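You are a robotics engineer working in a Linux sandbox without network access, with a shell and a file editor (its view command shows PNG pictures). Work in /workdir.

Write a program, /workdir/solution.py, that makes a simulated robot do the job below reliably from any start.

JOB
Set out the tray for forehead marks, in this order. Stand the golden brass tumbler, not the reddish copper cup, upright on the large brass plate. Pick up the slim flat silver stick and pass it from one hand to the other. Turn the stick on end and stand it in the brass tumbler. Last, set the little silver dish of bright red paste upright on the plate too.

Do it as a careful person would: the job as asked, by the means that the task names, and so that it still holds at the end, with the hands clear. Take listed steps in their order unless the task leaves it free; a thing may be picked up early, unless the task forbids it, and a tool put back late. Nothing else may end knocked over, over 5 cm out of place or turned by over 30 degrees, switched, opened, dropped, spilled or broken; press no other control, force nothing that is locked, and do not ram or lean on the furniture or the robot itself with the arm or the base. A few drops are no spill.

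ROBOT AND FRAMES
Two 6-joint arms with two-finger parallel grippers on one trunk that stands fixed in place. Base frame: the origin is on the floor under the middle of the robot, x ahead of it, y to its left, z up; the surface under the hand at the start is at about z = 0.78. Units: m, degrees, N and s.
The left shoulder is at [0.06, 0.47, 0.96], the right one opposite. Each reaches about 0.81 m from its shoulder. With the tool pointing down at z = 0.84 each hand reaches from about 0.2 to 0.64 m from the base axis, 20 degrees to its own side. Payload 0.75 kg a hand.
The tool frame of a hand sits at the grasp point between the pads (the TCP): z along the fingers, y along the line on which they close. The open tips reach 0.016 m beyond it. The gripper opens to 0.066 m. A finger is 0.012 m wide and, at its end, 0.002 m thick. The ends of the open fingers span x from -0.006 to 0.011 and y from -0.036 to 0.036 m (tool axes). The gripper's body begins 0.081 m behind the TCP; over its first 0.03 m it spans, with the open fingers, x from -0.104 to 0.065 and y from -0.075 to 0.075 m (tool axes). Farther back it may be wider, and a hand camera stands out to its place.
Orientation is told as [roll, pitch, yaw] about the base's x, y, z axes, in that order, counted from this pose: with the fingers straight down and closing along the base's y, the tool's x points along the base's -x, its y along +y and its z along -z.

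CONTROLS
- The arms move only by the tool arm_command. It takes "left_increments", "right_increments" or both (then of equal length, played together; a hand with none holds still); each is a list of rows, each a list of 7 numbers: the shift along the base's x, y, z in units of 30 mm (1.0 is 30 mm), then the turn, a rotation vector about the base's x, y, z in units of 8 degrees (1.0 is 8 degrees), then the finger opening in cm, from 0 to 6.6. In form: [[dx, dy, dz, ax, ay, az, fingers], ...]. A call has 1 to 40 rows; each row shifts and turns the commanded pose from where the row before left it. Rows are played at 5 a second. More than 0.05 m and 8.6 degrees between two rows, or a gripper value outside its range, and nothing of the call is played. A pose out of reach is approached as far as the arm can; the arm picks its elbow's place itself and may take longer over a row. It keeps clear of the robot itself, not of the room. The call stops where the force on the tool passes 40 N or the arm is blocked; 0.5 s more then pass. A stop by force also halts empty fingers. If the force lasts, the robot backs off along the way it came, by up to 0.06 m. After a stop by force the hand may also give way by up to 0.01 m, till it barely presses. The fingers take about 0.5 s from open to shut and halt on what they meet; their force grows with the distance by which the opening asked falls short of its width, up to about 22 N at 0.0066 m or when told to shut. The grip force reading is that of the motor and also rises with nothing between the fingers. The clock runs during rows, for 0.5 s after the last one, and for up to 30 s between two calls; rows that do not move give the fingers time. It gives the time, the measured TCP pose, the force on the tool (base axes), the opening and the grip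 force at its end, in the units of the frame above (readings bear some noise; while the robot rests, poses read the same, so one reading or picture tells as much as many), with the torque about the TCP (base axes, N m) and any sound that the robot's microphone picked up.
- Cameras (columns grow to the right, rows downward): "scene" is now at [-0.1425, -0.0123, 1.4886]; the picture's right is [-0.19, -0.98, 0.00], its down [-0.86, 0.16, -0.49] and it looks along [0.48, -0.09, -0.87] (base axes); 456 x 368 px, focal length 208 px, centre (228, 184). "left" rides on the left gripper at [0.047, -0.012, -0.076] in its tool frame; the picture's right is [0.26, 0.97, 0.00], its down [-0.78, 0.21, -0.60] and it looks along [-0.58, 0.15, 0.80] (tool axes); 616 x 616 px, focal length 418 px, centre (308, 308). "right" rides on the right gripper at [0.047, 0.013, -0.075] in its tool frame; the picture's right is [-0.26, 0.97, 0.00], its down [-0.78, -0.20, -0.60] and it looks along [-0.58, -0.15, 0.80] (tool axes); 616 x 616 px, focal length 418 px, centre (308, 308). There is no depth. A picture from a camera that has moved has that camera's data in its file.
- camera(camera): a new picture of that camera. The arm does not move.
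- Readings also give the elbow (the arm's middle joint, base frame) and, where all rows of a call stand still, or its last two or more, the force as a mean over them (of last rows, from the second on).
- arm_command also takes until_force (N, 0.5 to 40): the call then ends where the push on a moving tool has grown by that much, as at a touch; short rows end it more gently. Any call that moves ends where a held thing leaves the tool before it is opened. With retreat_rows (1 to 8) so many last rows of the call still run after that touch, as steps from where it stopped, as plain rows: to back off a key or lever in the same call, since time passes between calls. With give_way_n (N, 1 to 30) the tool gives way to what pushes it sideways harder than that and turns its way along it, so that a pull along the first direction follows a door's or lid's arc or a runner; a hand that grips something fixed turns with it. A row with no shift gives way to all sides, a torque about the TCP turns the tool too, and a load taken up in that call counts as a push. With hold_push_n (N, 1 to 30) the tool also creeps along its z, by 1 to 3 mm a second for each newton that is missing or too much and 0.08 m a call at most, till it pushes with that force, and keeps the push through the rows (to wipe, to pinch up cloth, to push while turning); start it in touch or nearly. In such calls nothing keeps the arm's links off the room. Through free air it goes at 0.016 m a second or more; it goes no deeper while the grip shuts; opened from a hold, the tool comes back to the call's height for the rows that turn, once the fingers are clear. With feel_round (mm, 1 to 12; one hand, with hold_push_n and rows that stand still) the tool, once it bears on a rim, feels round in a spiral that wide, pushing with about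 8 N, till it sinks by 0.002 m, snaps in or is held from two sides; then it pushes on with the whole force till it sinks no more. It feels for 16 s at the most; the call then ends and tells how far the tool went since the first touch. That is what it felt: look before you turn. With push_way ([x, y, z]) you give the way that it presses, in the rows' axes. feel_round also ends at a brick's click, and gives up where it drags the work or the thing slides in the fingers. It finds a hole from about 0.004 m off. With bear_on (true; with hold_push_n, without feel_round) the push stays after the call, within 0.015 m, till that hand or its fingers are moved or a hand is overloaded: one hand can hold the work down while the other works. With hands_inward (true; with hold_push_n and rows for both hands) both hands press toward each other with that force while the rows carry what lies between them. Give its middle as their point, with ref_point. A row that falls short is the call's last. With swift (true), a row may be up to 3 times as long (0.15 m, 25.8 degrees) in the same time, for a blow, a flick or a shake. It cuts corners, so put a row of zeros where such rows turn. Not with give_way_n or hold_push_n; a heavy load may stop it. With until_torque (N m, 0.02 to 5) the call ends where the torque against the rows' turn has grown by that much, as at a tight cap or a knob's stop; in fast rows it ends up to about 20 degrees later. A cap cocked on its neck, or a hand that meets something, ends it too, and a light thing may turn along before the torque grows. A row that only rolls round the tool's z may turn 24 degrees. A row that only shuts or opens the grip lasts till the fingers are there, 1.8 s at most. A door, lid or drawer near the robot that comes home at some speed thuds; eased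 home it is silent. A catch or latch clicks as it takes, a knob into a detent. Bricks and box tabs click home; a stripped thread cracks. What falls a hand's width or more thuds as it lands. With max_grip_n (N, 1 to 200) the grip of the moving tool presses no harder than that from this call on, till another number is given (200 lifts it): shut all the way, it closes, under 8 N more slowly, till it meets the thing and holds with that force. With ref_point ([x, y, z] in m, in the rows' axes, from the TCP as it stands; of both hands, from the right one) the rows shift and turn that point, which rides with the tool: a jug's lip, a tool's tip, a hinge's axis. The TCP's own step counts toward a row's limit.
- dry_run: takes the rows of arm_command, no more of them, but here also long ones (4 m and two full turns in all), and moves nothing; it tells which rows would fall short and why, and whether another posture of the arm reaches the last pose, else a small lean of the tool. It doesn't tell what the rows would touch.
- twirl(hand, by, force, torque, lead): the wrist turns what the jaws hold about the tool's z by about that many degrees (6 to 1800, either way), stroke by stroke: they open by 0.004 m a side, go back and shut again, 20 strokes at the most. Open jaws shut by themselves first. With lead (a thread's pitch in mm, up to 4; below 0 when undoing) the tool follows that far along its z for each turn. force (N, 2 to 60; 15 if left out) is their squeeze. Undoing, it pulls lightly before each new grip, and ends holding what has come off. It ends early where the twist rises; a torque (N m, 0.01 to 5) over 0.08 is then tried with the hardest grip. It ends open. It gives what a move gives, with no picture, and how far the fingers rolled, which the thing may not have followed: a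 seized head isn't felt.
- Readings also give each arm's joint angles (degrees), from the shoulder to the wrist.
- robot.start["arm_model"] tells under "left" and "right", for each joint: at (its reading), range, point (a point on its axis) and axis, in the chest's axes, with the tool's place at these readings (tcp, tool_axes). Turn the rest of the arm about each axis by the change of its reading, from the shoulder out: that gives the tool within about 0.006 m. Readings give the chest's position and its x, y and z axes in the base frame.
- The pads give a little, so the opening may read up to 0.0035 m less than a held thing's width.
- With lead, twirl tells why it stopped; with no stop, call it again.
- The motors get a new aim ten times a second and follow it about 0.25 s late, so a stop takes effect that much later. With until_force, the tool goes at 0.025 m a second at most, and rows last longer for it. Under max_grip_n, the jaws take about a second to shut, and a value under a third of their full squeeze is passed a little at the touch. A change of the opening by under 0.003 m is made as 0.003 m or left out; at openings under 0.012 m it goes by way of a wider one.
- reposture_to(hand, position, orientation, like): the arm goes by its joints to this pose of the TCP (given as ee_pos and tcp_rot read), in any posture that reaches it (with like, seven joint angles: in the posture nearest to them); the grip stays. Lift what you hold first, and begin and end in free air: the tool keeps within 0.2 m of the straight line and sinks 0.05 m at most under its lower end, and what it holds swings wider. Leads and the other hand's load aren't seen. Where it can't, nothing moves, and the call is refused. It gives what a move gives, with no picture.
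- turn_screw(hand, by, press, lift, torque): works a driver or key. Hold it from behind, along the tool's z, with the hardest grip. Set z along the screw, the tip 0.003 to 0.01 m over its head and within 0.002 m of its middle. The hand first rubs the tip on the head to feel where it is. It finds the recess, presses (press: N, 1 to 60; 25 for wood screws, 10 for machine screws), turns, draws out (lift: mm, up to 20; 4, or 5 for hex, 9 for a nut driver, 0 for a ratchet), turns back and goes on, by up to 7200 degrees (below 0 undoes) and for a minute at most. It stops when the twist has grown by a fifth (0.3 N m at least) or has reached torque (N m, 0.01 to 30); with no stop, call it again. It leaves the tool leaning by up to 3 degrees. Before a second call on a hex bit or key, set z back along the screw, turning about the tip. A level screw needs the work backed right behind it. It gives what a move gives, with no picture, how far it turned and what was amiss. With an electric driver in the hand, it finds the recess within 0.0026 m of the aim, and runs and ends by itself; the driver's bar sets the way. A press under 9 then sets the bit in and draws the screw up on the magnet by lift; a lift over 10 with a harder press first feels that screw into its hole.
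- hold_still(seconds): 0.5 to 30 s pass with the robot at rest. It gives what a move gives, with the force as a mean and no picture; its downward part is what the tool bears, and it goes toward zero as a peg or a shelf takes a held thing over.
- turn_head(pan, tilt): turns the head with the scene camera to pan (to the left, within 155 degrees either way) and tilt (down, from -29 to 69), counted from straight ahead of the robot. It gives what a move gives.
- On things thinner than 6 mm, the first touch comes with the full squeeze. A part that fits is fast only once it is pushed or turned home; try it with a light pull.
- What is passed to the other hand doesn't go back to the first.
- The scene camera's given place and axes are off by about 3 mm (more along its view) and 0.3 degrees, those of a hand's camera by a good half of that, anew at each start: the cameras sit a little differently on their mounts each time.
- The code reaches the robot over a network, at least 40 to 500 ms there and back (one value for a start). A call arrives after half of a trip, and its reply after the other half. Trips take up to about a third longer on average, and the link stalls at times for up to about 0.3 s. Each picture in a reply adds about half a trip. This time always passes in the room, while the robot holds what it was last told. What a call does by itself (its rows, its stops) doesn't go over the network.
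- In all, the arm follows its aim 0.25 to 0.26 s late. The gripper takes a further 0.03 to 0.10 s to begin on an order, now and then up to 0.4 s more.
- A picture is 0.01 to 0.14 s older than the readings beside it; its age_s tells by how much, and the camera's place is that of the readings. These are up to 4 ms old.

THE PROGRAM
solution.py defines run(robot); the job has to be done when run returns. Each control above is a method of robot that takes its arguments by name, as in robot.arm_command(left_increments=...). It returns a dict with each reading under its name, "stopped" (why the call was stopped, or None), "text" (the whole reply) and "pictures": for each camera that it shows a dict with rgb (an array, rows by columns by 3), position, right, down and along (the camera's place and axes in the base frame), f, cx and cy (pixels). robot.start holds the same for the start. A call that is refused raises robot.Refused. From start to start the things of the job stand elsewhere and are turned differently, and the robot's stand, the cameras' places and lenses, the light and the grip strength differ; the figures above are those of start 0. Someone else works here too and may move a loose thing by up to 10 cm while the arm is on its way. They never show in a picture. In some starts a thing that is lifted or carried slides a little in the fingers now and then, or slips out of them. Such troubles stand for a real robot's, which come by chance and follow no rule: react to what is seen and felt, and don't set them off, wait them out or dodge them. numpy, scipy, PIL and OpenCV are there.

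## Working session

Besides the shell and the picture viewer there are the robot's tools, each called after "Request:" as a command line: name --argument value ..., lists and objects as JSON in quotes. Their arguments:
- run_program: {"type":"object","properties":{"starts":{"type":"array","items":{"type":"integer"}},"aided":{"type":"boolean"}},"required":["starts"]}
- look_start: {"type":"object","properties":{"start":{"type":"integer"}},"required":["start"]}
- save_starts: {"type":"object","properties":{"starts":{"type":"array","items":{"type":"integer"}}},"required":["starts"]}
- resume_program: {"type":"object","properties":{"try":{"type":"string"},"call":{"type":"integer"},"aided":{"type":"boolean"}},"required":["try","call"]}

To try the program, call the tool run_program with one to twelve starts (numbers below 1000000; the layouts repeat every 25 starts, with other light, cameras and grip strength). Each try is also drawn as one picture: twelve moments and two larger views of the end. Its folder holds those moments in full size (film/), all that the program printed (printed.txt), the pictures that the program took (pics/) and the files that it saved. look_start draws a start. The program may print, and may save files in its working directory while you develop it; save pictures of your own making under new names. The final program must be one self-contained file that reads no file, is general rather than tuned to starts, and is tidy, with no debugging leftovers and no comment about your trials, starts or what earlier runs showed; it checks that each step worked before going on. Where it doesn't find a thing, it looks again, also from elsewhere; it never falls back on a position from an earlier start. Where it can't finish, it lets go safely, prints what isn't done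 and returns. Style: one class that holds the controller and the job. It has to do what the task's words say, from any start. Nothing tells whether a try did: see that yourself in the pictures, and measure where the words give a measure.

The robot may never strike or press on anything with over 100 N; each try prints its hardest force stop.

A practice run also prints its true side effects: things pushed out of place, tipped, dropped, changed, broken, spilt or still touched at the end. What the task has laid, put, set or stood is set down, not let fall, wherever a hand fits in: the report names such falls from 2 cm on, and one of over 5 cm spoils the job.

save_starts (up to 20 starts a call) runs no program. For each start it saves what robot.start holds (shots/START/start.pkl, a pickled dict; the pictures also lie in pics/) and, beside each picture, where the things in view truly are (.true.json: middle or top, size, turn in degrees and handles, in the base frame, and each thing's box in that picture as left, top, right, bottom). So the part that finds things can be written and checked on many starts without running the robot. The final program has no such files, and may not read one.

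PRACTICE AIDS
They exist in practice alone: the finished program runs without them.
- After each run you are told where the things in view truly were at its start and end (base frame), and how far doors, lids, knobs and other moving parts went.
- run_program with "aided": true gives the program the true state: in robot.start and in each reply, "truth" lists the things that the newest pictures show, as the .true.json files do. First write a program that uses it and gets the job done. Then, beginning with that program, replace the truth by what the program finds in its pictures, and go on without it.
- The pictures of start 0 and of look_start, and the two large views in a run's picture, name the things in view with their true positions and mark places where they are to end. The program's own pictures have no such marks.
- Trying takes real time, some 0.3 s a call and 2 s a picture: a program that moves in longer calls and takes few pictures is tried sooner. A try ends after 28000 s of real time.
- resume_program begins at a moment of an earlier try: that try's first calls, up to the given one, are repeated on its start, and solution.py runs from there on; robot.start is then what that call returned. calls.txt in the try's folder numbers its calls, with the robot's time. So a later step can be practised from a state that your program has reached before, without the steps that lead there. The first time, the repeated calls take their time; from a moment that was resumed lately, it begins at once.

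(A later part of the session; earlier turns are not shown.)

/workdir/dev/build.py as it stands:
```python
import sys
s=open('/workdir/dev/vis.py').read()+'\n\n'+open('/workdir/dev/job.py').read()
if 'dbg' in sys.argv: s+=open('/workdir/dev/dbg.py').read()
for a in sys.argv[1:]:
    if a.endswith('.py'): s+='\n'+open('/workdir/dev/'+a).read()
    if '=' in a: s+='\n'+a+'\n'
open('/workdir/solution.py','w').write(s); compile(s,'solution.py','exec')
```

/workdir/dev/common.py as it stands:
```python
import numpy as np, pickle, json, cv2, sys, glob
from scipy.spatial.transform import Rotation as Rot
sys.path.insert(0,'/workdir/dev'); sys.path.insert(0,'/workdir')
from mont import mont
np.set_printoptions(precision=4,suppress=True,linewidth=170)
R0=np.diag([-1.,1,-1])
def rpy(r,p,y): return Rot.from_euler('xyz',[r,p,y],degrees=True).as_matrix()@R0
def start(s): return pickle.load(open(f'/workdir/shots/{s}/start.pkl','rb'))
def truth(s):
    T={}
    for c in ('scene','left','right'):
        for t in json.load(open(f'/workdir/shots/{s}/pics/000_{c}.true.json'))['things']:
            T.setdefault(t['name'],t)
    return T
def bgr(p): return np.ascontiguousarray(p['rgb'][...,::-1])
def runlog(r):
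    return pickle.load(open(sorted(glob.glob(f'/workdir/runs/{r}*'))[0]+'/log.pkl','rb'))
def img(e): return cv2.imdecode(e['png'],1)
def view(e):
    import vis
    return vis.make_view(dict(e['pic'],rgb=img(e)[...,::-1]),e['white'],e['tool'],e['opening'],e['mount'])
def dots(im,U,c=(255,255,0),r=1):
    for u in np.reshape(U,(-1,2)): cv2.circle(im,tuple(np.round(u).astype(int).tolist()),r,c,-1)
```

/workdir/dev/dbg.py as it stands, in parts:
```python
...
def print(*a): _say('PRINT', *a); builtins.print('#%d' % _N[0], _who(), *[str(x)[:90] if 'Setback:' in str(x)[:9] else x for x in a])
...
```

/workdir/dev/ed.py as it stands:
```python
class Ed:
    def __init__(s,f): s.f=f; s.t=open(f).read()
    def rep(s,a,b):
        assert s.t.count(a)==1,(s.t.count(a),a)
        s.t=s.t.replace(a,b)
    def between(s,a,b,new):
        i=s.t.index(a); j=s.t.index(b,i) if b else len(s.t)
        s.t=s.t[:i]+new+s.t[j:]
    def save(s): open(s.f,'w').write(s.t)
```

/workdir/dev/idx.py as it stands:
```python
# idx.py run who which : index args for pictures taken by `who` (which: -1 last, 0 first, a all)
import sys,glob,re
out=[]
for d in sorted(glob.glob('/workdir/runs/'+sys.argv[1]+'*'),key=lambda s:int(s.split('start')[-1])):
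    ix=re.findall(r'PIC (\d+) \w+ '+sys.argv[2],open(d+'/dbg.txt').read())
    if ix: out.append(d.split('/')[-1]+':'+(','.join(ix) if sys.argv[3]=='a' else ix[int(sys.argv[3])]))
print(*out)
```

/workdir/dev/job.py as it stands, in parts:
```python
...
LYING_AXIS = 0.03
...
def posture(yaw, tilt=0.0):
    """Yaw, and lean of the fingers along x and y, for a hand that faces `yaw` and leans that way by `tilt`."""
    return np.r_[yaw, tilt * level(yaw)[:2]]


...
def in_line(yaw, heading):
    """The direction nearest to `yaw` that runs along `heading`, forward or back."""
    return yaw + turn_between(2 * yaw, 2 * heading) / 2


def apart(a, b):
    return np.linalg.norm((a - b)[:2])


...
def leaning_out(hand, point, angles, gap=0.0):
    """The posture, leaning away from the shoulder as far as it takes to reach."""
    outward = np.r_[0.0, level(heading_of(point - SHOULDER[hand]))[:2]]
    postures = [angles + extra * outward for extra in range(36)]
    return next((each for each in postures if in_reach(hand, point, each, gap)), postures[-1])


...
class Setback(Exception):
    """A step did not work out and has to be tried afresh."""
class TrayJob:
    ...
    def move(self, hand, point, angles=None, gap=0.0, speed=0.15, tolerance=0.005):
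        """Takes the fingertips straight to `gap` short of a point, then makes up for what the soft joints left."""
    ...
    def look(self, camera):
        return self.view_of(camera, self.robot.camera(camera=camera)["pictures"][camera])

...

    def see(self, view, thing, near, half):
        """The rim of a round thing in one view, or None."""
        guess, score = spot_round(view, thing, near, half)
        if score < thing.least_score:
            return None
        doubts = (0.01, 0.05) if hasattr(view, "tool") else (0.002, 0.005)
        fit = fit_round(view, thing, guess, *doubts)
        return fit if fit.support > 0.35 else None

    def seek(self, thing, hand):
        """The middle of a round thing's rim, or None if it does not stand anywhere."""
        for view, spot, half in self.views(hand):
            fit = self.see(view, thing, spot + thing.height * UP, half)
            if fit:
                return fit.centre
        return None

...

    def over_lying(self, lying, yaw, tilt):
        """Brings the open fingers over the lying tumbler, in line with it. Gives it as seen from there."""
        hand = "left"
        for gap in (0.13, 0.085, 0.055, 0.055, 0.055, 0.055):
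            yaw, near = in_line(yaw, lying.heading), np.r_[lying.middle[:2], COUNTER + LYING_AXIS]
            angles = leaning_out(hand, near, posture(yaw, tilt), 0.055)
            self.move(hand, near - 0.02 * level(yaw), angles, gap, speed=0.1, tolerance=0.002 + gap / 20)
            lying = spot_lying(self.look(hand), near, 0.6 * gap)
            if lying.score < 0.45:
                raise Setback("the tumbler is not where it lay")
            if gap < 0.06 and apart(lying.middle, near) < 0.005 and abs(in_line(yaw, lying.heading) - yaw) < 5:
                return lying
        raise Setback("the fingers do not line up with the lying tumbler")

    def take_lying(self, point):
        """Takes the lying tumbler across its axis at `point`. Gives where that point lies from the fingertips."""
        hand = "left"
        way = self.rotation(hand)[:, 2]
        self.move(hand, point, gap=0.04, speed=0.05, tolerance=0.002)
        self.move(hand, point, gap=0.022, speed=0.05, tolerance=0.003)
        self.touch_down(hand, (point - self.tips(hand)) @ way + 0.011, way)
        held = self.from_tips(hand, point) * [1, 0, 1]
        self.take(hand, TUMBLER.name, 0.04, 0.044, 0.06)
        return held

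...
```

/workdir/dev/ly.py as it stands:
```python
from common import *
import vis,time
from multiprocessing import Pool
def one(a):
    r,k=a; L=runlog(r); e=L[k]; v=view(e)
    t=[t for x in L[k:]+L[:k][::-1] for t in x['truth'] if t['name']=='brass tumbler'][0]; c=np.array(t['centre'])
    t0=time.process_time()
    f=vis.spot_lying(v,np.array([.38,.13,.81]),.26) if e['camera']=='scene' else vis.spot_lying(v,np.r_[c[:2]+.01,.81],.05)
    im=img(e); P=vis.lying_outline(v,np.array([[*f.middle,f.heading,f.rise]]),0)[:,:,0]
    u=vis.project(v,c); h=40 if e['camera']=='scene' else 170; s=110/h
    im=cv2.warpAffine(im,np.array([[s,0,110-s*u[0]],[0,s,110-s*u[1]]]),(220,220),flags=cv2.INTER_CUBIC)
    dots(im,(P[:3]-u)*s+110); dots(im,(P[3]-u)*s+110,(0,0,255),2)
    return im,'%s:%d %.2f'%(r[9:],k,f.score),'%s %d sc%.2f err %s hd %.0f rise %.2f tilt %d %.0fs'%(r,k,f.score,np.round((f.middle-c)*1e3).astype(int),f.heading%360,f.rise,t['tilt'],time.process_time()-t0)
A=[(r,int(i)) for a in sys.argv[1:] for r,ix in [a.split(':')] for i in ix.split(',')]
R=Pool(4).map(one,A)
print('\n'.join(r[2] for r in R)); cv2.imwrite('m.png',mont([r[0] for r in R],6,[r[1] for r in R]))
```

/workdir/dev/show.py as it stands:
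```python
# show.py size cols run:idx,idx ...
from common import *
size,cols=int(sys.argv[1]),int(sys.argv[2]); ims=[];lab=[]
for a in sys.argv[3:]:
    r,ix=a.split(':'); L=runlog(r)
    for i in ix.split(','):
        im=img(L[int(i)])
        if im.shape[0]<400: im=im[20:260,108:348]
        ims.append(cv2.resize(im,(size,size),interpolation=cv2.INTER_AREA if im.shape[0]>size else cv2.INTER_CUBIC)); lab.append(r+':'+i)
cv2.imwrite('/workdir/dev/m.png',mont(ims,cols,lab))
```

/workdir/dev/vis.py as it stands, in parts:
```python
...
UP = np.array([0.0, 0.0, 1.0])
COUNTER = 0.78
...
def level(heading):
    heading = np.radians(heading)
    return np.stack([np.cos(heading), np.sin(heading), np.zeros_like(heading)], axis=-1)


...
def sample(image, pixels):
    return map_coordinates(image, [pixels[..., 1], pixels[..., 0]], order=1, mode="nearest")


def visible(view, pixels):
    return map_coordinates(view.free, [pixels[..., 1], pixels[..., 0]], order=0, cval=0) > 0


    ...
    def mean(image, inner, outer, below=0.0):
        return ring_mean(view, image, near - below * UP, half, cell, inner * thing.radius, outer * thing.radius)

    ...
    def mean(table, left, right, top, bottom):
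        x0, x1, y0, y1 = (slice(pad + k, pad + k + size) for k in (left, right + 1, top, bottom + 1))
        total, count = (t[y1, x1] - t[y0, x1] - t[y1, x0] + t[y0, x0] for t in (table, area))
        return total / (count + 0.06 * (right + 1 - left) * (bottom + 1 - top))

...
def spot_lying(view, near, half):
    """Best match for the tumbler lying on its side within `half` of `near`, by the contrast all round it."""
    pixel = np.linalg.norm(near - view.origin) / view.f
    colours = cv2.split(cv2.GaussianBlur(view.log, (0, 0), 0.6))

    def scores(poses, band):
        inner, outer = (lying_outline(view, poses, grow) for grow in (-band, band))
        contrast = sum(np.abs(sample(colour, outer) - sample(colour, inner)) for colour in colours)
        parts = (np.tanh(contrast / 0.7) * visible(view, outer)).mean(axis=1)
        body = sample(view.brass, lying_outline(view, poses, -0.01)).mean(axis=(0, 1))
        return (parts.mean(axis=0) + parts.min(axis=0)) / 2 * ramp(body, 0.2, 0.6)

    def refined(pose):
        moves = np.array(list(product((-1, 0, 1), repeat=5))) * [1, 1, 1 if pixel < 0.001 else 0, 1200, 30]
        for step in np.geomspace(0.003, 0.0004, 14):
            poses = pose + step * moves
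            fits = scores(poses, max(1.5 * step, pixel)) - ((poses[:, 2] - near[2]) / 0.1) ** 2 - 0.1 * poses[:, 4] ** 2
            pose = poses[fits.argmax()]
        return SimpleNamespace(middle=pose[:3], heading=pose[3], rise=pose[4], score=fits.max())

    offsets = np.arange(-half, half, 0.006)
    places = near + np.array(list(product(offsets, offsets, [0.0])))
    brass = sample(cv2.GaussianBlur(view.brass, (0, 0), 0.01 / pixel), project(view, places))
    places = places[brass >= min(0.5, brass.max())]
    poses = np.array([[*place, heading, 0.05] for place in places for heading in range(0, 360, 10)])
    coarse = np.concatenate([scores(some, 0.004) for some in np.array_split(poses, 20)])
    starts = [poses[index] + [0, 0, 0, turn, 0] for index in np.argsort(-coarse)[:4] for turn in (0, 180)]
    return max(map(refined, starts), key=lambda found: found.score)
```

```bash
cd /workdir; for s in 0 1 4 12; do echo == $s; grep -A2 "PIC" runs/012_start$s/dbg.txt | grep -v "^#\|^--" | awk '/PIC/{printf "\n%s %s %s:",$2,$3,$4; next}{printf " %s",$0}' | sed 's/  */ /g; s/array//g' | cut -c1-190 | grep -v "plate" | grep -v "look_around.*spot_round tumbler.*0\.[0-6]..)" | head -34; done
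```

```text
== 0

0 left __init__<run:
1 right __init__<run:
3 scene views<seek: spot_round tumbler ([0.3186 0.2291 0.872 ], 1.474) fit_round tumbler {centre=[0.3289 0.2331 0.8712] support=0.677}
4 left close_in<_sab: spot_round tumbler ([0.333 0.2331 0.8712], 1.500) fit_round tumbler {centre=[0.3292 0.2357 0.8789] support=0.885}
5 left close_in<_sab: spot_round tumbler ([0.3292 0.2378 0.8789], 1.499) fit_round tumbler {centre=[0.3286 0.2357 0.8777] support=0.958}
6 left close_in<_sab: spot_round tumbler ([0.3286 0.2377 0.8777], 1.499) fit_round tumbler {centre=[0.3285 0.236 0.8769] support=0.979}
8 scene views<seek: spot_round tumbler ([ 0.5079 -0.0029 0.872 ], 0.434)
14 left look_around<views: spot_round tumbler ([0.3662 0.1168 0.872 ], 1.007) fit_round tumbler {centre=[0.3692 0.1163 0.8515] support=0.438}
15 left close_in<fetch: spot_round tumbler ([0.3651 0.0348 0.8515], 0.554) PRINT Setback: the tumbler is not where it was
17 scene views<seek: spot_round tumbler ([ 0.5079 -0.0029 0.872 ], 0.440)
23 left look_around<views: spot_round tumbler ([0.3662 0.1168 0.872 ], 0.992) fit_round tumbler {centre=[0.3678 0.1191 0.8604] support=0.365}
24 left close_in<fetch: spot_round tumbler ([0.3637 0.0418 0.8604], 0.536) PRINT Setback: the tumbler is not where it was
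26 scene views<seek: spot_round tumbler ([ 0.5079 -0.0009 0.872 ], 0.411)
32 left look_around<views: spot_round tumbler ([0.3641 0.1189 0.872 ], 0.989) fit_round tumbler {centre=[0.3621 0.1208 0.8716] support=0.427}
33 left close_in<fetch: spot_round tumbler ([0.358 0.0495 0.8716], 0.508) PRINT Setback: the tumbler is not where it was
34 scene run<run:
== 1

0 left __init__<run:
1 right __init__<run:
3 scene views<seek: spot_round tumbler ([0.3023 0.3411 0.872 ], 1.371) fit_round tumbler {centre=[0.3077 0.3446 0.8718] support=1.000}
4 left close_in<_sab: spot_round tumbler ([0.3056 0.3466 0.8718], 1.500) fit_round tumbler {centre=[0.3032 0.3471 0.8761] support=0.927}
5 left close_in<_sab: spot_round tumbler ([0.3439 0.3878 0.8761], 0.037) PRINT sab the tumbler is not where it was
7 scene views<seek: spot_round tumbler ([0.3878 0.4042 0.872 ], 1.449) fit_round tumbler {centre=[0.3864 0.4049 0.8719] support=0.990}
8 left close_in<fetch: spot_round tumbler ([0.3783 0.4049 0.8719], 1.484) fit_round tumbler {centre=[0.3783 0.4049 0.8745] support=0.906}
9 left close_in<fetch: spot_round tumbler ([0.3783 0.4049 0.8745], 1.498) fit_round tumbler {centre=[0.379 0.4027 0.8739] support=0.969}
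10 left close_in<fetch: spot_round tumbler ([0.379 0.4048 0.8739], 1.496) fit_round tumbler {centre=[0.3795 0.4018 0.8734] support=0.990}
12 scene run<run:
== 4

0 left __init__<run:
1 right __init__<run:
3 scene views<seek: spot_round tumbler ([0.3878 0.1945 0.872 ], 1.476) fit_round tumbler {centre=[0.3944 0.198 0.8713] support=0.917}
4 left close_in<_sab: spot_round tumbler ([0.3924 0.1858 0.8713], 1.491) fit_round tumbler {centre=[0.3886 0.1871 0.878 ] support=0.938}
5 left close_in<_sab: spot_round tumbler ([0.3866 0.1892 0.878 ], 1.498) fit_round tumbler {centre=[0.3864 0.1871 0.8779] support=0.948}
6 left close_in<_sab: spot_round tumbler ([0.3844 0.1871 0.8779], 1.498) fit_round tumbler {centre=[0.3852 0.1874 0.8772] support=0.906}
8 scene views<seek: spot_round tumbler ([0.6911 0.3554 0.872 ], 0.460)
10 left look_around<views: spot_round tumbler ([0.3543 0.0901 0.872 ], 0.849)
12 left look_around<views: spot_round tumbler ([0.3319 0.0028 0.872 ], 0.733)
15 scene views<find_lying: spot_lying {middle=[0.3869 0.0385 0.81 ] heading=450.073 rise=-0.048 score=0.866}
16 left over_lying<right_tumbler: spot_lying {middle=[0.3762 0.0204 0.8232] heading=266.919 rise=-0.039 score=0.504}
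17 left over_lying<right_tumbler: spot_lying {middle=[0.373 0.0015 0.8136] heading=444.217 rise=0.026 score=0.456}
18 left over_lying<right_tumbler: spot_lying {middle=[0.3724 0.0137 0.8234] heading=444.516 rise=-0.246 score=0.542}
19 left over_lying<right_tumbler: spot_lying {middle=[0.3743 0.0077 0.8142] heading=256.154 rise=0.257 score=0.505}
20 left over_lying<right_tumbler: spot_lying {middle=[0.3741 0.0073 0.8181] heading=262.050 rise=0.002 score=0.648}
21 left over_lying<right_tumbler: spot_lying {middle=[0.3735 0.0086 0.8154] heading=262.692 rise=0.136 score=0.572}
22 left over_lying<right_tumbler: spot_lying {middle=[0.4067 0.2475 0.8001] heading=250.443 rise=0.221 score=0.487}
23 left over_lying<right_tumbler: spot_lying {middle=[0.4041 0.2547 0.8087] heading=253.430 rise=-0.023 score=0.666}
24 left over_lying<right_tumbler: spot_lying {middle=[0.3996 0.2414 0.8059] heading=256.831 rise=-0.288 score=0.546}
25 left over_lying<right_tumbler: spot_lying {middle=[0.4021 0.2479 0.8042] heading=432.148 rise=-0.240 score=0.560}
26 left over_lying<right_tumbler: spot_lying {middle=[0.4 0.2428 0.8071] heading=256.847 rise=-0.280 score=0.570}
27 left over_lying<right_tumbler: spot_lying {middle=[0.4011 0.2475 0.8034] heading=71.937 rise=-0.260 score=0.551}
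28 left over_lying<right_tumbler: spot_lying {middle=[0.4049 0.2446 0.8056] heading=431.042 rise=-0.073 score=0.568}
29 left over_lying<right_tumbler: spot_lying {middle=[0.4031 0.2442 0.8066] heading=71.577 rise=0.059 score=0.589}
30 left over_lying<right_tumbler: spot_lying {middle=[0.4012 0.2449 0.8076] heading=71.265 rise=0.087 score=0.561}
32 scene views<seek: spot_round tumbler ([0.3552 0.2067 0.872 ], 0.573)
36 left look_around<views: spot_round tumbler ([0.3583 0.1779 0.872 ], 1.049) fit_round tumbler {centre=[0.356 0.1793 0.8711] support=0.438}
37 left close_in<fetch: spot_round tumbler ([0.3173 0.0979 0.8711], 0.428) PRINT Setback: the tumbler is not where it was
39 scene views<seek: spot_round tumbler ([0.3552 0.2067 0.872 ], 0.579)
43 left look_around<views: spot_round tumbler ([0.3583 0.1779 0.872 ], 0.986) fit_round tumbler {centre=[0.3554 0.1796 0.8713] support=0.438}
44 left close_in<fetch: spot_round tumbler ([0.3147 0.0961 0.8713], 0.432) PRINT Setback: the tumbler is not where it was
45 scene run<run:
== 12

0 left __init__<run:
1 right __init__<run:
3 scene views<seek: spot_round tumbler ([0.4183 0.1844 0.872 ], 1.382) fit_round tumbler {centre=[0.426 0.1871 0.8713] support=0.938}
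4 left close_in<_sab: spot_round tumbler ([0.4219 0.179 0.8713], 1.496) fit_round tumbler {centre=[0.4192 0.1804 0.8779] support=0.948}
5 left close_in<_sab: spot_round tumbler ([0.4172 0.1845 0.8779], 1.494) fit_round tumbler {centre=[0.4193 0.1823 0.8763] support=0.969}
6 left close_in<_sab: spot_round tumbler ([0.4172 0.1844 0.8763], 1.493) fit_round tumbler {centre=[0.42 0.1837 0.8753] support=0.990}
7 left close_in<_sab: spot_round tumbler ([0.42 0.1837 0.8753], 1.495) fit_round tumbler {centre=[0.4205 0.1837 0.8756] support=1.000}
8 left close_in<_sab: spot_round tumbler ([0.4184 0.1837 0.8756], 1.496) fit_round tumbler {centre=[0.4205 0.1835 0.8755] support=0.990}
10 scene views<seek: spot_round tumbler ([0.1842 0.0581 0.872 ], 0.355)
15 left look_around<views: spot_round tumbler ([0.338 0.2467 0.872 ], 0.853)
17 scene views<find_lying: spot_lying {middle=[0.388 0.2276 0.81 ] heading=483.200 rise=-0.047 score=0.746}
18 left over_lying<right_tumbler: spot_lying {middle=[0.3839 0.214 0.8104] heading=128.063 rise=-0.051 score=0.573}
19 left over_lying<right_tumbler: spot_lying {middle=[0.3843 0.2183 0.8081] heading=127.878 rise=-0.026 score=0.555}
20 left over_lying<right_tumbler: spot_lying {middle=[0.3857 0.2193 0.8078] heading=128.341 rise=0.009 score=0.566}
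21 left over_lying<right_tumbler: spot_lying {middle=[0.3964 0.2386 0.8166] heading=250.692 rise=-0.049 score=0.520}
22 left over_lying<right_tumbler: spot_lying {middle=[0.3954 0.233 0.8079] heading=70.094 rise=-0.312 score=0.539}
23 left over_lying<right_tumbler: spot_lying {middle=[0.3959 0.2364 0.8088] heading=429.930 rise=-0.287 score=0.565}
24 left over_lying<right_tumbler: spot_lying {middle=[0.3927 0.2247 0.8105] heading=71.929 rise=-0.035 score=0.613}
25 left over_lying<right_tumbler: spot_lying {middle=[0.3926 0.2281 0.8105] heading=72.252 rise=-0.052 score=0.666}
26 left over_lying<right_tumbler: spot_lying {middle=[0.394 0.231 0.8113] heading=72.501 rise=-0.003 score=0.599}
28 scene views<seek: spot_round tumbler ([0.341 0.1945 0.872 ], 0.599)
32 left look_around<views: spot_round tumbler ([0.3278 0.182 0.872 ], 1.191) fit_round tumbler {centre=[0.3332 0.1912 0.8516] support=0.542}
33 left close_in<fetch: spot_round tumbler ([0.4349 0.0711 0.8516], 0.257) PRINT Setback: the tumbler is not where it was
35 scene views<seek: spot_round tumbler ([0.341 0.1945 0.872 ], 0.591)
39 left look_around<views: spot_round tumbler ([0.3278 0.182 0.872 ], 1.214) fit_round tumbler {centre=[0.3265 0.183 0.8739] support=0.510}
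40 left close_in<fetch: spot_round tumbler ([0.4141 0.0731 0.8739], 0.360) PRINT Setback: the tumbler is not where it was
41 scene run<run:
```

```bash
cd /workdir/dev; python3 ly.py 012_start4:16,17,18,20,21,22,23,24,25,27,29,30 012_start12:18,20,21,22,24,26 | cut -c1-100; cp m.png m2.png; python3 show.py 330 4 012_start0:14,15 012_start4:36,29 012_start12:32,26,20 012_start7:17
```

```text
012_start4 16 sc0.50 err [ 3 -7  8] hd 265 rise 0.08 tilt 88 1s
012_start4 17 sc0.48 err [ 0 -6 10] hd 267 rise -0.01 tilt 88 1s
012_start4 18 sc0.57 err [ -1 -15  11] hd 82 rise -0.36 tilt 88 1s
012_start4 20 sc0.62 err [ -1 -19   4] hd 259 rise 0.07 tilt 88 1s
012_start4 21 sc0.61 err [  0 -19   5] hd 262 rise 0.06 tilt 88 1s
012_start4 22 sc0.63 err [ 8 -4  1] hd 254 rise 0.03 tilt 88 0s
012_start4 23 sc0.66 err [ 5 -3  2] hd 253 rise -0.02 tilt 88 0s
012_start4 24 sc0.74 err [ 3 -3  2] hd 254 rise -0.03 tilt 88 1s
012_start4 25 sc0.68 err [ 3 -4  2] hd 254 rise -0.00 tilt 88 1s
012_start4 27 sc0.57 err [  1 -15   0] hd 257 rise -0.27 tilt 88 1s
012_start4 29 sc0.59 err [ 6 -4  0] hd 71 rise 0.05 tilt 88 0s
012_start4 30 sc0.56 err [ 4 -4  0] hd 72 rise 0.09 tilt 88 0s
012_start12 18 sc0.58 err [-4 -5  3] hd 128 rise -0.03 tilt 88 0s
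012_start12 20 sc0.56 err [-2  0  1] hd 128 rise 0.01 tilt 88 0s
012_start12 21 sc0.67 err [-2 -8  6] hd 250 rise 0.05 tilt 88 0s
012_start12 22 sc0.54 err [ -3 -12   1] hd 70 rise -0.31 tilt 88 0s
012_start12 24 sc0.61 err [-1 -7  5] hd 72 rise -0.03 tilt 88 0s
012_start12 26 sc0.64 err [ 0 -2  6] hd 72 rise 0.06 tilt 88 0s
```

View /workdir/dev/m2.png

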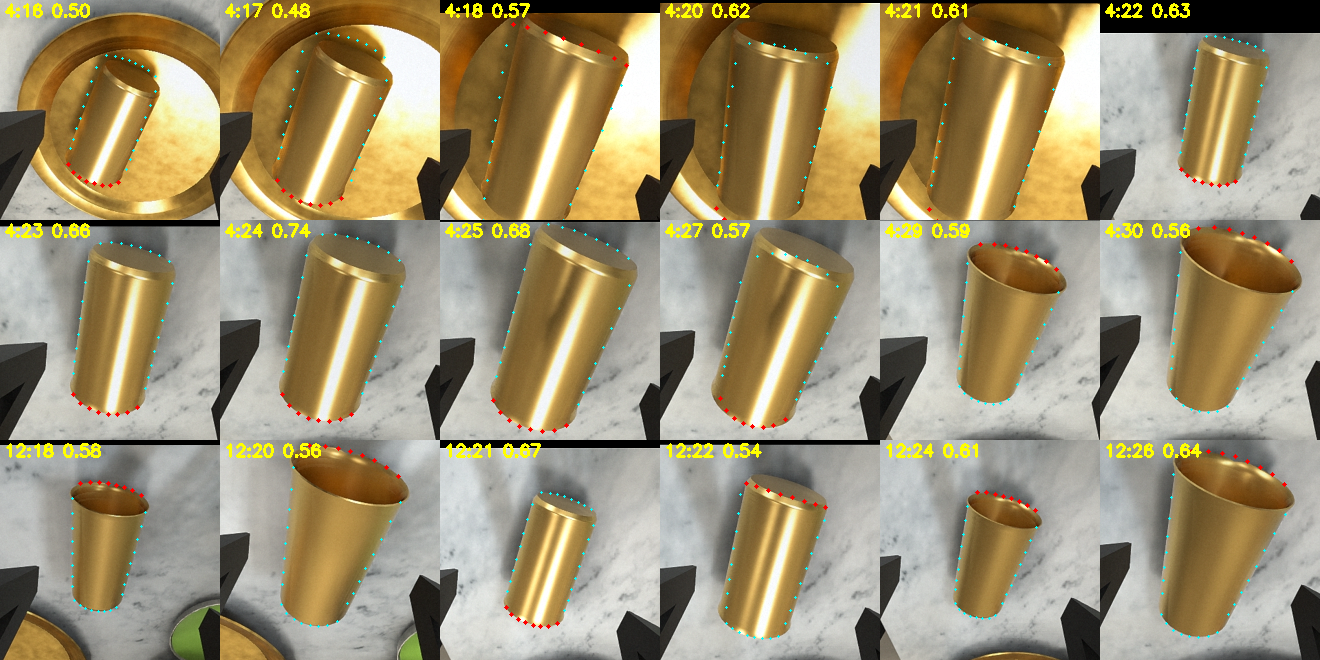

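View /workdir/dev/m.png

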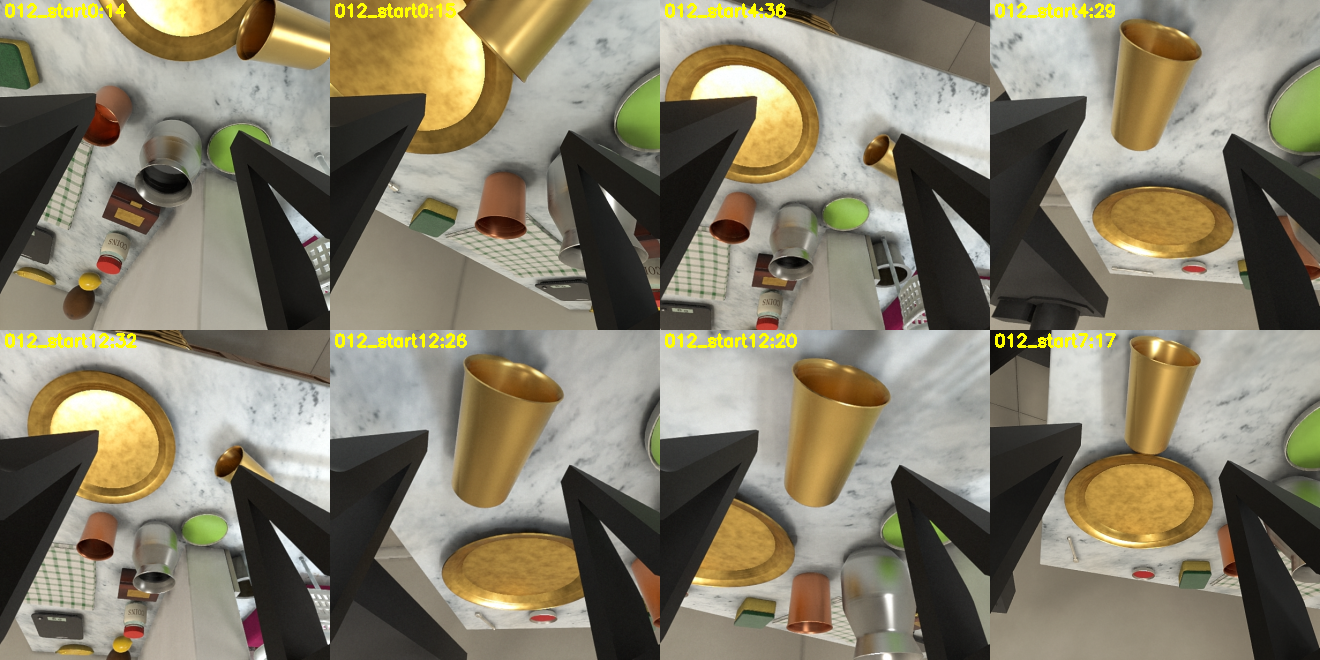

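```bash
cd /workdir/dev; python3 - <<'E'
from ed import Ed
v=Ed('vis.py')
v.rep('''        parts = (np.tanh(contrast / 0.7) * visible(view, outer)).mean(axis=1)
''','''        on_edge = np.tanh(contrast / 0.7) + 0.4 * (sample(view.brass, inner) - sample(view.brass, outer))
        parts = (on_edge * visible(view, outer)).mean(axis=1)
''')
v.rep('''            fits = scores(poses, max(1.5 * step, pixel)) - ((poses[:, 2] - near[2]) / 0.1) ** 2 - 0.1 * poses[:, 4] ** 2
''','''            unlikely = ((poses[:, 2] - near[2]) / 0.08) ** 2 + (poses[:, 4] - 0.05) ** 2
            fits = scores(poses, max(1.5 * step, pixel)) - unlikely
''')
v.rep("np.argsort(-coarse)[:4]","np.argsort(-coarse)[:8]")
v.save()
E
A=$(python3 idx.py 012 over_lying a); python3 ly.py $A | cut -c1-80 | awk '{printf "%s%s", $0, (NR%2?" | ":"\n")}' | sed 's/012_start//g; s/tilt/t/g'
python3 - <<'E'
import re,glob,numpy as np
for cam in ('scene','left'):
  S=[]
  for d in glob.glob('/workdir/runs/00[89]*'):
    if d.endswith('24'): continue
    S+=[(float(a),float(b)) for a,b in re.findall(r'PIC \d+ %s .*\n.*spot_round tumbler .*, ([\d.]+)\)\n.*support=([\d.]+)'%cam,open(d+'/dbg.txt').read())]
  S=np.array(S); print(cam,len(S),np.percentile(S,[0,1,2,5,10,50],axis=0).T.round(2).tolist())
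E
```

```text
4 16 sc0.45 err [-24 -23   1] hd 83 rise 0.02 t 88 1s | 4 17 sc0.49 err [  0 -23   8] hd 260 rise 0.09 t 88 1s
4 18 sc0.59 err [ -1 -22   4] hd 263 rise 0.10 t 88 1s | 4 19 sc0.59 err [ -1 -20   7] hd 262 rise 0.04 t 88 1s
4 20 sc0.71 err [  0 -19   5] hd 262 rise 0.05 t 88 1s | 4 21 sc0.67 err [  0 -19   6] hd 262 rise 0.01 t 88 1s
4 22 sc0.92 err [ 8 -4  2] hd 253 rise 0.03 t 88 1s | 4 23 sc0.98 err [ 5 -4  1] hd 253 rise -0.03 t 88 1s
4 24 sc1.10 err [ 4 -3  2] hd 253 rise -0.03 t 88 1s | 4 25 sc0.95 err [ 3 -4  2] hd 253 rise -0.02 t 88 1s
4 26 sc1.08 err [ 3 -3  3] hd 253 rise -0.02 t 88 1s | 4 27 sc1.02 err [ 3 -4  2] hd 253 rise -0.01 t 88 1s
4 28 sc0.85 err [ 8 -5  0] hd 71 rise 0.07 t 88 1s | 4 29 sc0.86 err [ 6 -4  0] hd 71 rise 0.09 t 88 1s
4 30 sc0.83 err [ 4 -4  0] hd 71 rise 0.10 t 88 1s | 7 17 sc0.87 err [-4  7 -1] hd 102 rise 0.09 t 88 1s
7 18 sc0.55 err [ 2 -8 -2] hd 104 rise 0.08 t 88 1s | 7 19 sc0.49 err [ 5 -7 -8] hd 105 rise 0.14 t 88 1s
7 20 sc0.62 err [1 8 1] hd 101 rise -0.01 t 88 1s | 7 30 sc0.88 err [-4  7 -1] hd 102 rise 0.07 t 88 1s
7 31 sc0.86 err [-1  8  0] hd 102 rise 0.10 t 88 1s | 7 32 sc0.78 err [1 8 0] hd 102 rise 0.05 t 88 1s
7 33 sc0.93 err [-4  2  4] hd 249 rise 0.04 t 88 1s | 7 34 sc1.00 err [-2  3  4] hd 249 rise 0.02 t 88 1s
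7 35 sc0.95 err [-1  4  3] hd 249 rise 0.02 t 88 1s | 7 36 sc0.90 err [-2  4  3] hd 69 rise -0.01 t 88 1s
7 37 sc0.91 err [-1  4  2] hd 69 rise 0.03 t 88 1s | 7 38 sc0.89 err [0 5 3] hd 70 rise 0.07 t 88 1s
7 49 sc0.93 err [-4  2  4] hd 249 rise 0.06 t 87 1s | 7 50 sc0.95 err [-2  2  4] hd 249 rise 0.02 t 87 1s
7 51 sc1.03 err [0 3 5] hd 249 rise 0.01 t 87 1s | 7 52 sc0.88 err [-1  3  4] hd 250 rise 0.01 t 87 1s
7 53 sc0.66 err [-4 10  0] hd 249 rise 0.06 t 87 1s | 8 16 sc0.51 err [  7  -1 -10] hd 273 rise 0.15 t 88 1s
8 26 sc0.69 err [-3 14  9] hd 283 rise -0.05 t 88 1s | 8 27 sc0.65 err [-2 13  9] hd 283 rise -0.06 t 88 1s
8 28 sc0.70 err [  3 -10   7] hd 279 rise -0.04 t 88 1s | 8 29 sc0.99 err [-1  3  1] hd 248 rise -0.01 t 88 1s
8 30 sc1.06 err [-1  4  2] hd 248 rise -0.02 t 88 1s | 8 31 sc1.10 err [0 3 2] hd 248 rise -0.03 t 88 1s
8 32 sc0.92 err [3 4 4] hd 248 rise -0.04 t 88 1s | 8 33 sc0.96 err [3 3 4] hd 247 rise 0.07 t 88 1s
8 34 sc0.94 err [3 4 3] hd 247 rise 0.06 t 88 1s | 12 18 sc0.88 err [-4 -5  4] hd 128 rise -0.03 t 88 1s
12 19 sc0.85 err [-4 -1  1] hd 128 rise -0.02 t 88 1s | 12 20 sc0.84 err [-2  1  2] hd 128 rise 0.02 t 88 1s
12 21 sc0.92 err [-2 -8  6] hd 250 rise 0.04 t 88 1s | 12 22 sc0.99 err [-1 -6  6] hd 251 rise 0.06 t 88 1s
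12 23 sc0.98 err [-1 -3  6] hd 250 rise 0.02 t 88 1s | 12 24 sc0.89 err [-1 -7  5] hd 71 rise -0.02 t 88 1s
12 25 sc0.90 err [-1 -5  5] hd 71 rise 0.02 t 88 1s | 12 26 sc0.88 err [ 0 -2  5] hd 72 rise 0.04 t 88 1s
scene 140 [[0.72, 0.97, 0.98, 1.06, 1.1, 1.26], [0.56, 0.61, 0.65, 0.68, 0.7, 0.85]]
left 102 [[0.85, 0.91, 1.22, 1.37, 1.45, 1.49], [0.28, 0.48, 0.52, 0.78, 0.88, 0.95]]
```

```bash
cd /workdir/dev; python3 - <<'E'
from ed import Ed
e=Ed('job.py')
e.between("    def over_lying(self","    def take_lying(self",'''    def over_lying(self, lying, yaw, tilt):
        """Brings the open fingers over the lying tumbler, in line with it. Gives it as seen from there."""
        hand = "left"
        for gap in (0.13, 0.085, 0.085, 0.085, 0.085):
            yaw, near = in_line(yaw, lying.heading), np.r_[lying.middle[:2], COUNTER + LYING_AXIS]
            angles = leaning_out(hand, near, posture(yaw, tilt), 0.05)
            self.move(hand, near - 0.02 * level(yaw), angles, gap, speed=0.1)
            lying = spot_lying(self.look(hand), near, 0.5 * gap)
            if lying.score < 0.4:
                raise Setback("the tumbler is not where it lay")
            if gap < 0.1 and apart(lying.middle, near) < 0.012 and abs(in_line(yaw, lying.heading) - yaw) < 5:
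                return lying
        raise Setback("the fingers do not line up with the lying tumbler")

''')
e.rep('''    def see(self, view, thing, near, half):''','''    def see(self, view, thing, near, half, least_support=0.35):''')
e.rep("return fit if fit.support > 0.35 else None","return fit if fit.support > least_support else None")
e.rep('''            fit = self.see(view, thing, spot + thing.height * UP, half)
''','''            fit = self.see(view, thing, spot + thing.height * UP, half, 0.65 if hasattr(view, "tool") else 0.35)
''')
e.save()
E
python3 build.py dbg sab.py DATA=0 ONLY=1 SEED=1 "KINDS=[0,1,2,3,4]"; python3 show.py 330 4 012_start7:18,52,53 012_start8:16,27,32,33,34; grep -A75 "PIC 34 " ../runs/012_start8/dbg.txt | cut -c1-170 | sed 's/  */ /g'
```

```text
 PIC 34 left over_lying<right_tumbler
 spot_lying {middle=[0.351 0.246 0.8101] heading=246.313 rise=0.088 score=0.648}
#126 192 l move<take_lying 7 [-12.8 -31.8 -14.1] -> [331.1 203.6 854.2] w65.8 g 0.1 F [-7.2, 13.8, 1.6] 
#127 193 l move<take_lying 2 [-0.7 -4.9 2.9] -> [330. 199.2 856.3] w65.8 g 0.1 F [-4.7, 8.8, 1.4] 
#128 195 l move<take_lying 4 [ 4. 7.7 -14.8] -> [333.5 201.3 845. ] w65.8 g 0.1 F [0.9, -2.6, 6.2] 
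#129 196 l move<take_lying 2 [ 0.5 5.6 -3.5] -> [334.6 208. 840.7] w65.8 g 0.0 F [-0.6, -1.8, 4.9] 
#130 197 l touch_down<take_lying 2 [ 0.3 0.8 -1.5] -> [335. 208.3 840. ] w65.8 g 0.0 F [0.6, -3.6, 6.1] 
#131 198 l touch_down<take_lying 2 [ 0.3 0.8 -1.5] -> [335.1 208.8 838. ] w65.8 g 0.1 F [0.6, -2.0, 5.4] 
#132 199 l touch_down<take_lying 2 [ 0.3 0.8 -1.5] -> [335.2 209.1 837.1] w65.8 g 0.0 F [0.1, -2.7, 5.8] 
#133 200 l touch_down<take_lying 2 [ 0.3 0.8 -1.5] -> [334.9 210.5 835.2] w65.8 g 0.0 F [0.1, -3.0, 5.2] 
#134 202 l touch_down<take_lying 2 [ 0.3 0.8 -1.5] -> [334.9 210.5 834.1] w65.8 g 0.2 F [0.3, -3.0, 6.0] 
#135 203 l touch_down<take_lying 2 [ 0.3 0.8 -1.5] -> [335.3 211.2 832.3] w65.8 g 0.1 F [-0.4, -3.0, 6.1] 
#136 204 l touch_down<take_lying 2 [ 0.3 0.8 -1.5] -> [335.7 211.9 830.5] w65.8 g 0.0 F [0.3, -1.7, 5.6] 
#137 205 l touch_down<take_lying 2 [ 0.3 0.8 -1.5] -> [336. 212.7 830. ] w65.8 g 0.1 F [0.4, -2.8, 5.5] 
#138 206 l touch_down<take_lying 2 [ 0.3 0.8 -1.5] -> [336.3 213.8 828.2] w65.8 g 0.2 F [1.2, -2.8, 5.7] 
#139 208 l touch_down<take_lying 2 [ 0.3 0.8 -1.5] -> [336.6 215. 826.2] w65.8 g 0.3 F [-0.5, -1.3, 5.2] 
#140 209 l touch_down<take_lying 2 [ 0.3 0.8 -1.5] -> [337.5 215.3 825. ] w65.8 g 0.0 F [-0.3, -1.8, 6.2] 
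#141 210 l touch_down<take_lying 2 [ 0.3 0.8 -1.5] -> [338. 216.3 823.3] w65.8 g 0.0 F [0.5, -3.8, 6.5] 
#142 211 l touch_down<take_lying 2 [ 0.3 0.8 -1.5] -> [338.5 217.2 821.9] w65.8 g 0.1 F [0.7, -1.0, 4.7] 
#143 213 l touch_down<take_lying 2 [ 0.3 0.8 -1.5] -> [338.2 217.6 820.3] w65.8 g 0.1 F [0.8, -3.1, 5.5] 
#144 214 l touch_down<take_lying 2 [ 0.3 0.8 -1.5] -> [338.5 218.8 819.2] w65.8 g 0.1 F [1.0, -2.5, 5.8] 
#145 215 l touch_down<take_lying 2 [ 0.3 0.8 -1.5] -> [338.8 219.7 816.9] w65.8 g 0.1 F [0.7, -4.3, 4.6] 
#146 216 l touch_down<take_lying 2 [ 0.3 0.8 -1.5] -> [339.3 219.9 816.3] w65.8 g 0.0 F [-0.1, -3.9, 5.9] 
#147 217 l touch_down<take_lying 2 [ 0.3 0.8 -1.5] -> [338.8 220.7 814.4] w65.8 g 0.0 F [1.0, -2.5, 6.5] 
#148 219 l touch_down<take_lying 2 [ 0.3 0.8 -1.5] -> [339.4 221.6 812.7] w65.8 g 0.1 F [1.2, -3.3, 4.9] 
#149 220 l touch_down<take_lying 2 [ 0.3 0.8 -1.5] -> [338.8 222.5 811.7] w65.8 g 0.1 F [1.3, -3.2, 4.3] 
#150 222 l grip<take 4 [0. 0. 0.] -> [339.2 222.9 811.6] w56.0 g 23.1 F [0.3, -3.6, 7.8] 
#151 224 l move<take 6 [ 0.1 -0. 36. ] -> [335.5 229.9 829.7] w56.0 g 23.0 F [-1.7, 0.4, -10.8] 
#152 225 l move<take 4 [ 3.8 -7. 17.9] -> [340. 223.5 846.6] w56.0 g 23.9 F [-0.2, 0.8, -10.4] 
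#153 227 l move<right_tumbler 6 [ 2. 4.8 38. ] -> [342.6 225.6 884.5] w56.0 g 22.7 F [-0.7, -0.5, -11.5] 
#154 232 l move<right_tumbler 20 [0.8 8.7 4. ] -> [346.8 230.2 905.7] w56.0 g 23.2 F [1.8, -3.2, 5.2] 
#155 234 l move<right_tumbler 2 [ -3.4 4.1 -17.2] -> [343.8 233.8 890.7] w56.0 g 22.9 F [0.3, -3.7, 6.3] 
#156 238 l move<set_on_plate 19 [ -4.8 -183.1 -2.2] -> [339.9 57.3 882.4] w56.0 g 23.1 F [-6.4, 13.1, 2.4] 
#157 239 l move<set_on_plate 2 [-0.9 -6.6 6.1] -> [340. 57. 882.5] w56.0 g 23.1 F [-5.7, 10.7, 3.3] 
#158 241 l move<set_on_plate 2 [-1. -6.3 6. ] -> [336.7 49.5 886.1] w56.0 g 23.3 F [-2.5, 12.5, 0.5] 
 PIC 35 scene set_on_plate<right_tumbler
 spot_round plate ([0.3629 0.0147 0.8006], 0.766)
 fit_round plate {centre=[0.3636 0.0149 0.7995] support=0.896}
#160 242 l move<set_on_plate 4 [ 2.3 1.2 -13.6] -> [336.9 49.1 886.4] w56.0 g 22.8 F [-2.6, 9.5, 2.0] 
#161 243 l move<set_on_plate 4 [ 2.1 1.6 -13.9] -> [337.4 47.9 880. ] w56.0 g 22.7 F [-0.5, 4.9, 6.2] 
#162 245 l move<set_on_plate 3 [ 1.6 2.8 -7.5] -> [337.9 47.2 877.7] w56.0 g 23.3 F [2.3, 4.6, 6.7] 
#163 246 l move<set_on_plate 3 [ 1.1 3.5 -5.2] -> [337.2 47.1 876.7] w56.0 g 22.4 F [0.6, -0.6, 6.1] 
#164 247 l touch_down<set_on_plate 2 [ 0. 0. -1.7] -> [336.7 47.1 874.7] w56.0 g 23.1 F [0.1, 0.6, 5.6] 
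#165 248 l touch_down<set_on_plate 2 [ 0. 0. -1.7] -> [336.8 47.3 871.7] w56.0 g 23.3 F [0.2, 2.5, 6.8] 
#166 249 l touch_down<set_on_plate 2 [ 0. 0. -1.7] -> [337. 47. 871.3] w56.0 g 22.9 F [0.6, 0.6, 6.4] 
#167 251 l touch_down<set_on_plate 2 [ 0. 0. -1.7] -> [337. 47.1 869.5] w56.0 g 23.5 F [0.4, 0.0, 6.7] 
#168 252 l touch_down<set_on_plate 2 [ 0. 0. -1.7] -> [337.1 47.3 868.2] w56.0 g 23.2 F [0.1, 0.6, 7.3] 
#169 253 l touch_down<set_on_plate 2 [ 0. 0. -1.7] -> [337. 47.3 866.9] w56.0 g 23.1 F [0.7, 0.0, 6.4] 
#170 254 l touch_down<set_on_plate 2 [ 0. 0. -1.7] -> [337. 47.1 864.6] w56.0 g 23.2 F [1.3, 0.5, 6.4] 
#171 255 l touch_down<set_on_plate 2 [ 0. 0. -1.7] -> [337. 47.2 862.6] w56.0 g 22.7 F [2.0, 1.5, 6.0] 
#172 257 l touch_down<set_on_plate 2 [ 0. 0. -1.7] -> [337. 47.3 860.3] w56.0 g 23.2 F [1.1, 0.6, 6.6] 
#173 258 l touch_down<set_on_plate 2 [ 0. 0. -1.7] -> [337.2 47.3 859.9] w56.0 g 22.7 F [1.2, 1.6, 8.1] 
#174 259 l touch_down<set_on_plate 2 [ 0. 0. -1.7] -> [338. 47.1 859.6] w56.0 g 23.3 F [0.5, -0.2, 8.0] 
#175 260 l touch_down<set_on_plate 2 [ 0. 0. -1.7] -> [338. 47. 859.5] w56.0 g 22.9 F [-0.2, 1.2, 8.6] 
#176 262 l touch_down<set_on_plate 2 [ 0. 0. -1.7] -> [338.2 46.6 859.5] w56.0 g 23.2 F [-0.8, 3.0, 9.9] 
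#177 262 l touch_down<set_on_plate 1 [0. 0. 9.] -> [337. 47.2 858.7] w55.8 g 22.7 F [3.9, -4.5, -2.0] 
#178 265 l grip<withdraw 4 [0. 0. 0.] -> [336.6 47.1 858.5] w65.8 g 0.0 F [-2.0, 0.5, -0.8] 
#179 267 l move<withdraw 9 [-33. 48.6 38.1] -> [310.6 89.2 883.9] w65.8 g 0.1 F [10.0, -8.7, -11.3] 
#180 269 l move<park 6 [-0.5 -0.1 97.3] -> [307.3 88.3 976.7] w65.8 g 0.0 F [2.1, -0.9, -10.2] 
#181 271 l move<park 17 [-34.3 181.7 79.3] -> [305.9 97.3 980.5] w65.8 g 0.1 F [0.7, -1.2, -10.5] 
#182 274 l move<park 16 [-32.9 172.7 75.5] -> [ 273.6 267.5 1071.7] w65.8 g 0.1 F [-9.4, 7.9, -7.7] 
 PIC 36 scene run<run
```

View /workdir/dev/m.png

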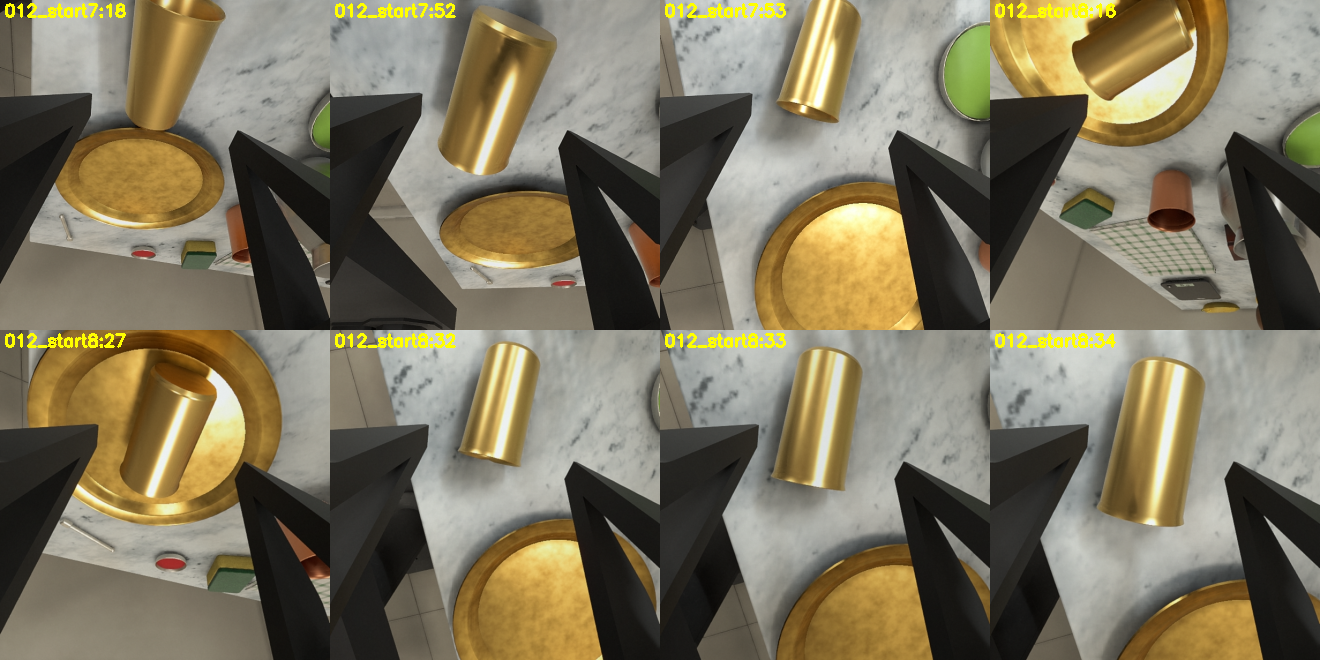

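```bash
cd /workdir; grep "^#18[012] " runs/012_start8/dbg.txt; sed -n '180,183p' runs/012_start8/calls.txt | cut -c1-400; grep -h "^#" runs/0{08,09,12}*/dbg.txt | sed 's/.*F \[[^]]*\] *//' | sed 's/[0-9.]\+/N/g' | sort | uniq -c | sort -rn | head -20 | cut -c1-260
cd dev; python3 - <<'E'
from ed import Ed
e=Ed('job.py')
e.rep("self.move(hand, near - 0.02 * level(yaw), angles, gap, speed=0.1)","self.move(hand, near - 0.4 * gap * level(yaw), angles, gap, speed=0.1)")
e.save()
E
python3 build.py dbg sab.py DATA=0 ONLY=1 SEED=1 "KINDS=[0,1,2,3,4]"
```

```text
#180 269 l move<park 6 [-0.5 -0.1 97.3] -> [307.3  88.3 976.7] w65.8 g 0.0 F [2.1, -0.9, -10.2] 
#181 271 l move<park 17 [-34.3 181.7  79.3] -> [305.9  97.3 980.5] w65.8 g 0.1 F [0.7, -1.2, -10.5] 
#182 274 l move<park 16 [-32.9 172.7  75.5] -> [ 273.6  267.5 1071.7] w65.8 g 0.1 F [-9.4, 7.9, -7.7] 
180 269.2 s arm_command
181 270.7 s arm_command
182 274.5 s arm_command
183 274.8 s camera
   5088 
      2 stopped in row N (left hand): the held thing left the tool; the commanded pose is now the measured one
      1 stopped in row N (right hand): the force on the tool passed its limit at N N (the readings are from after the stop); the commanded pose is now the measured one stops so far: N, the hardest at N N
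```

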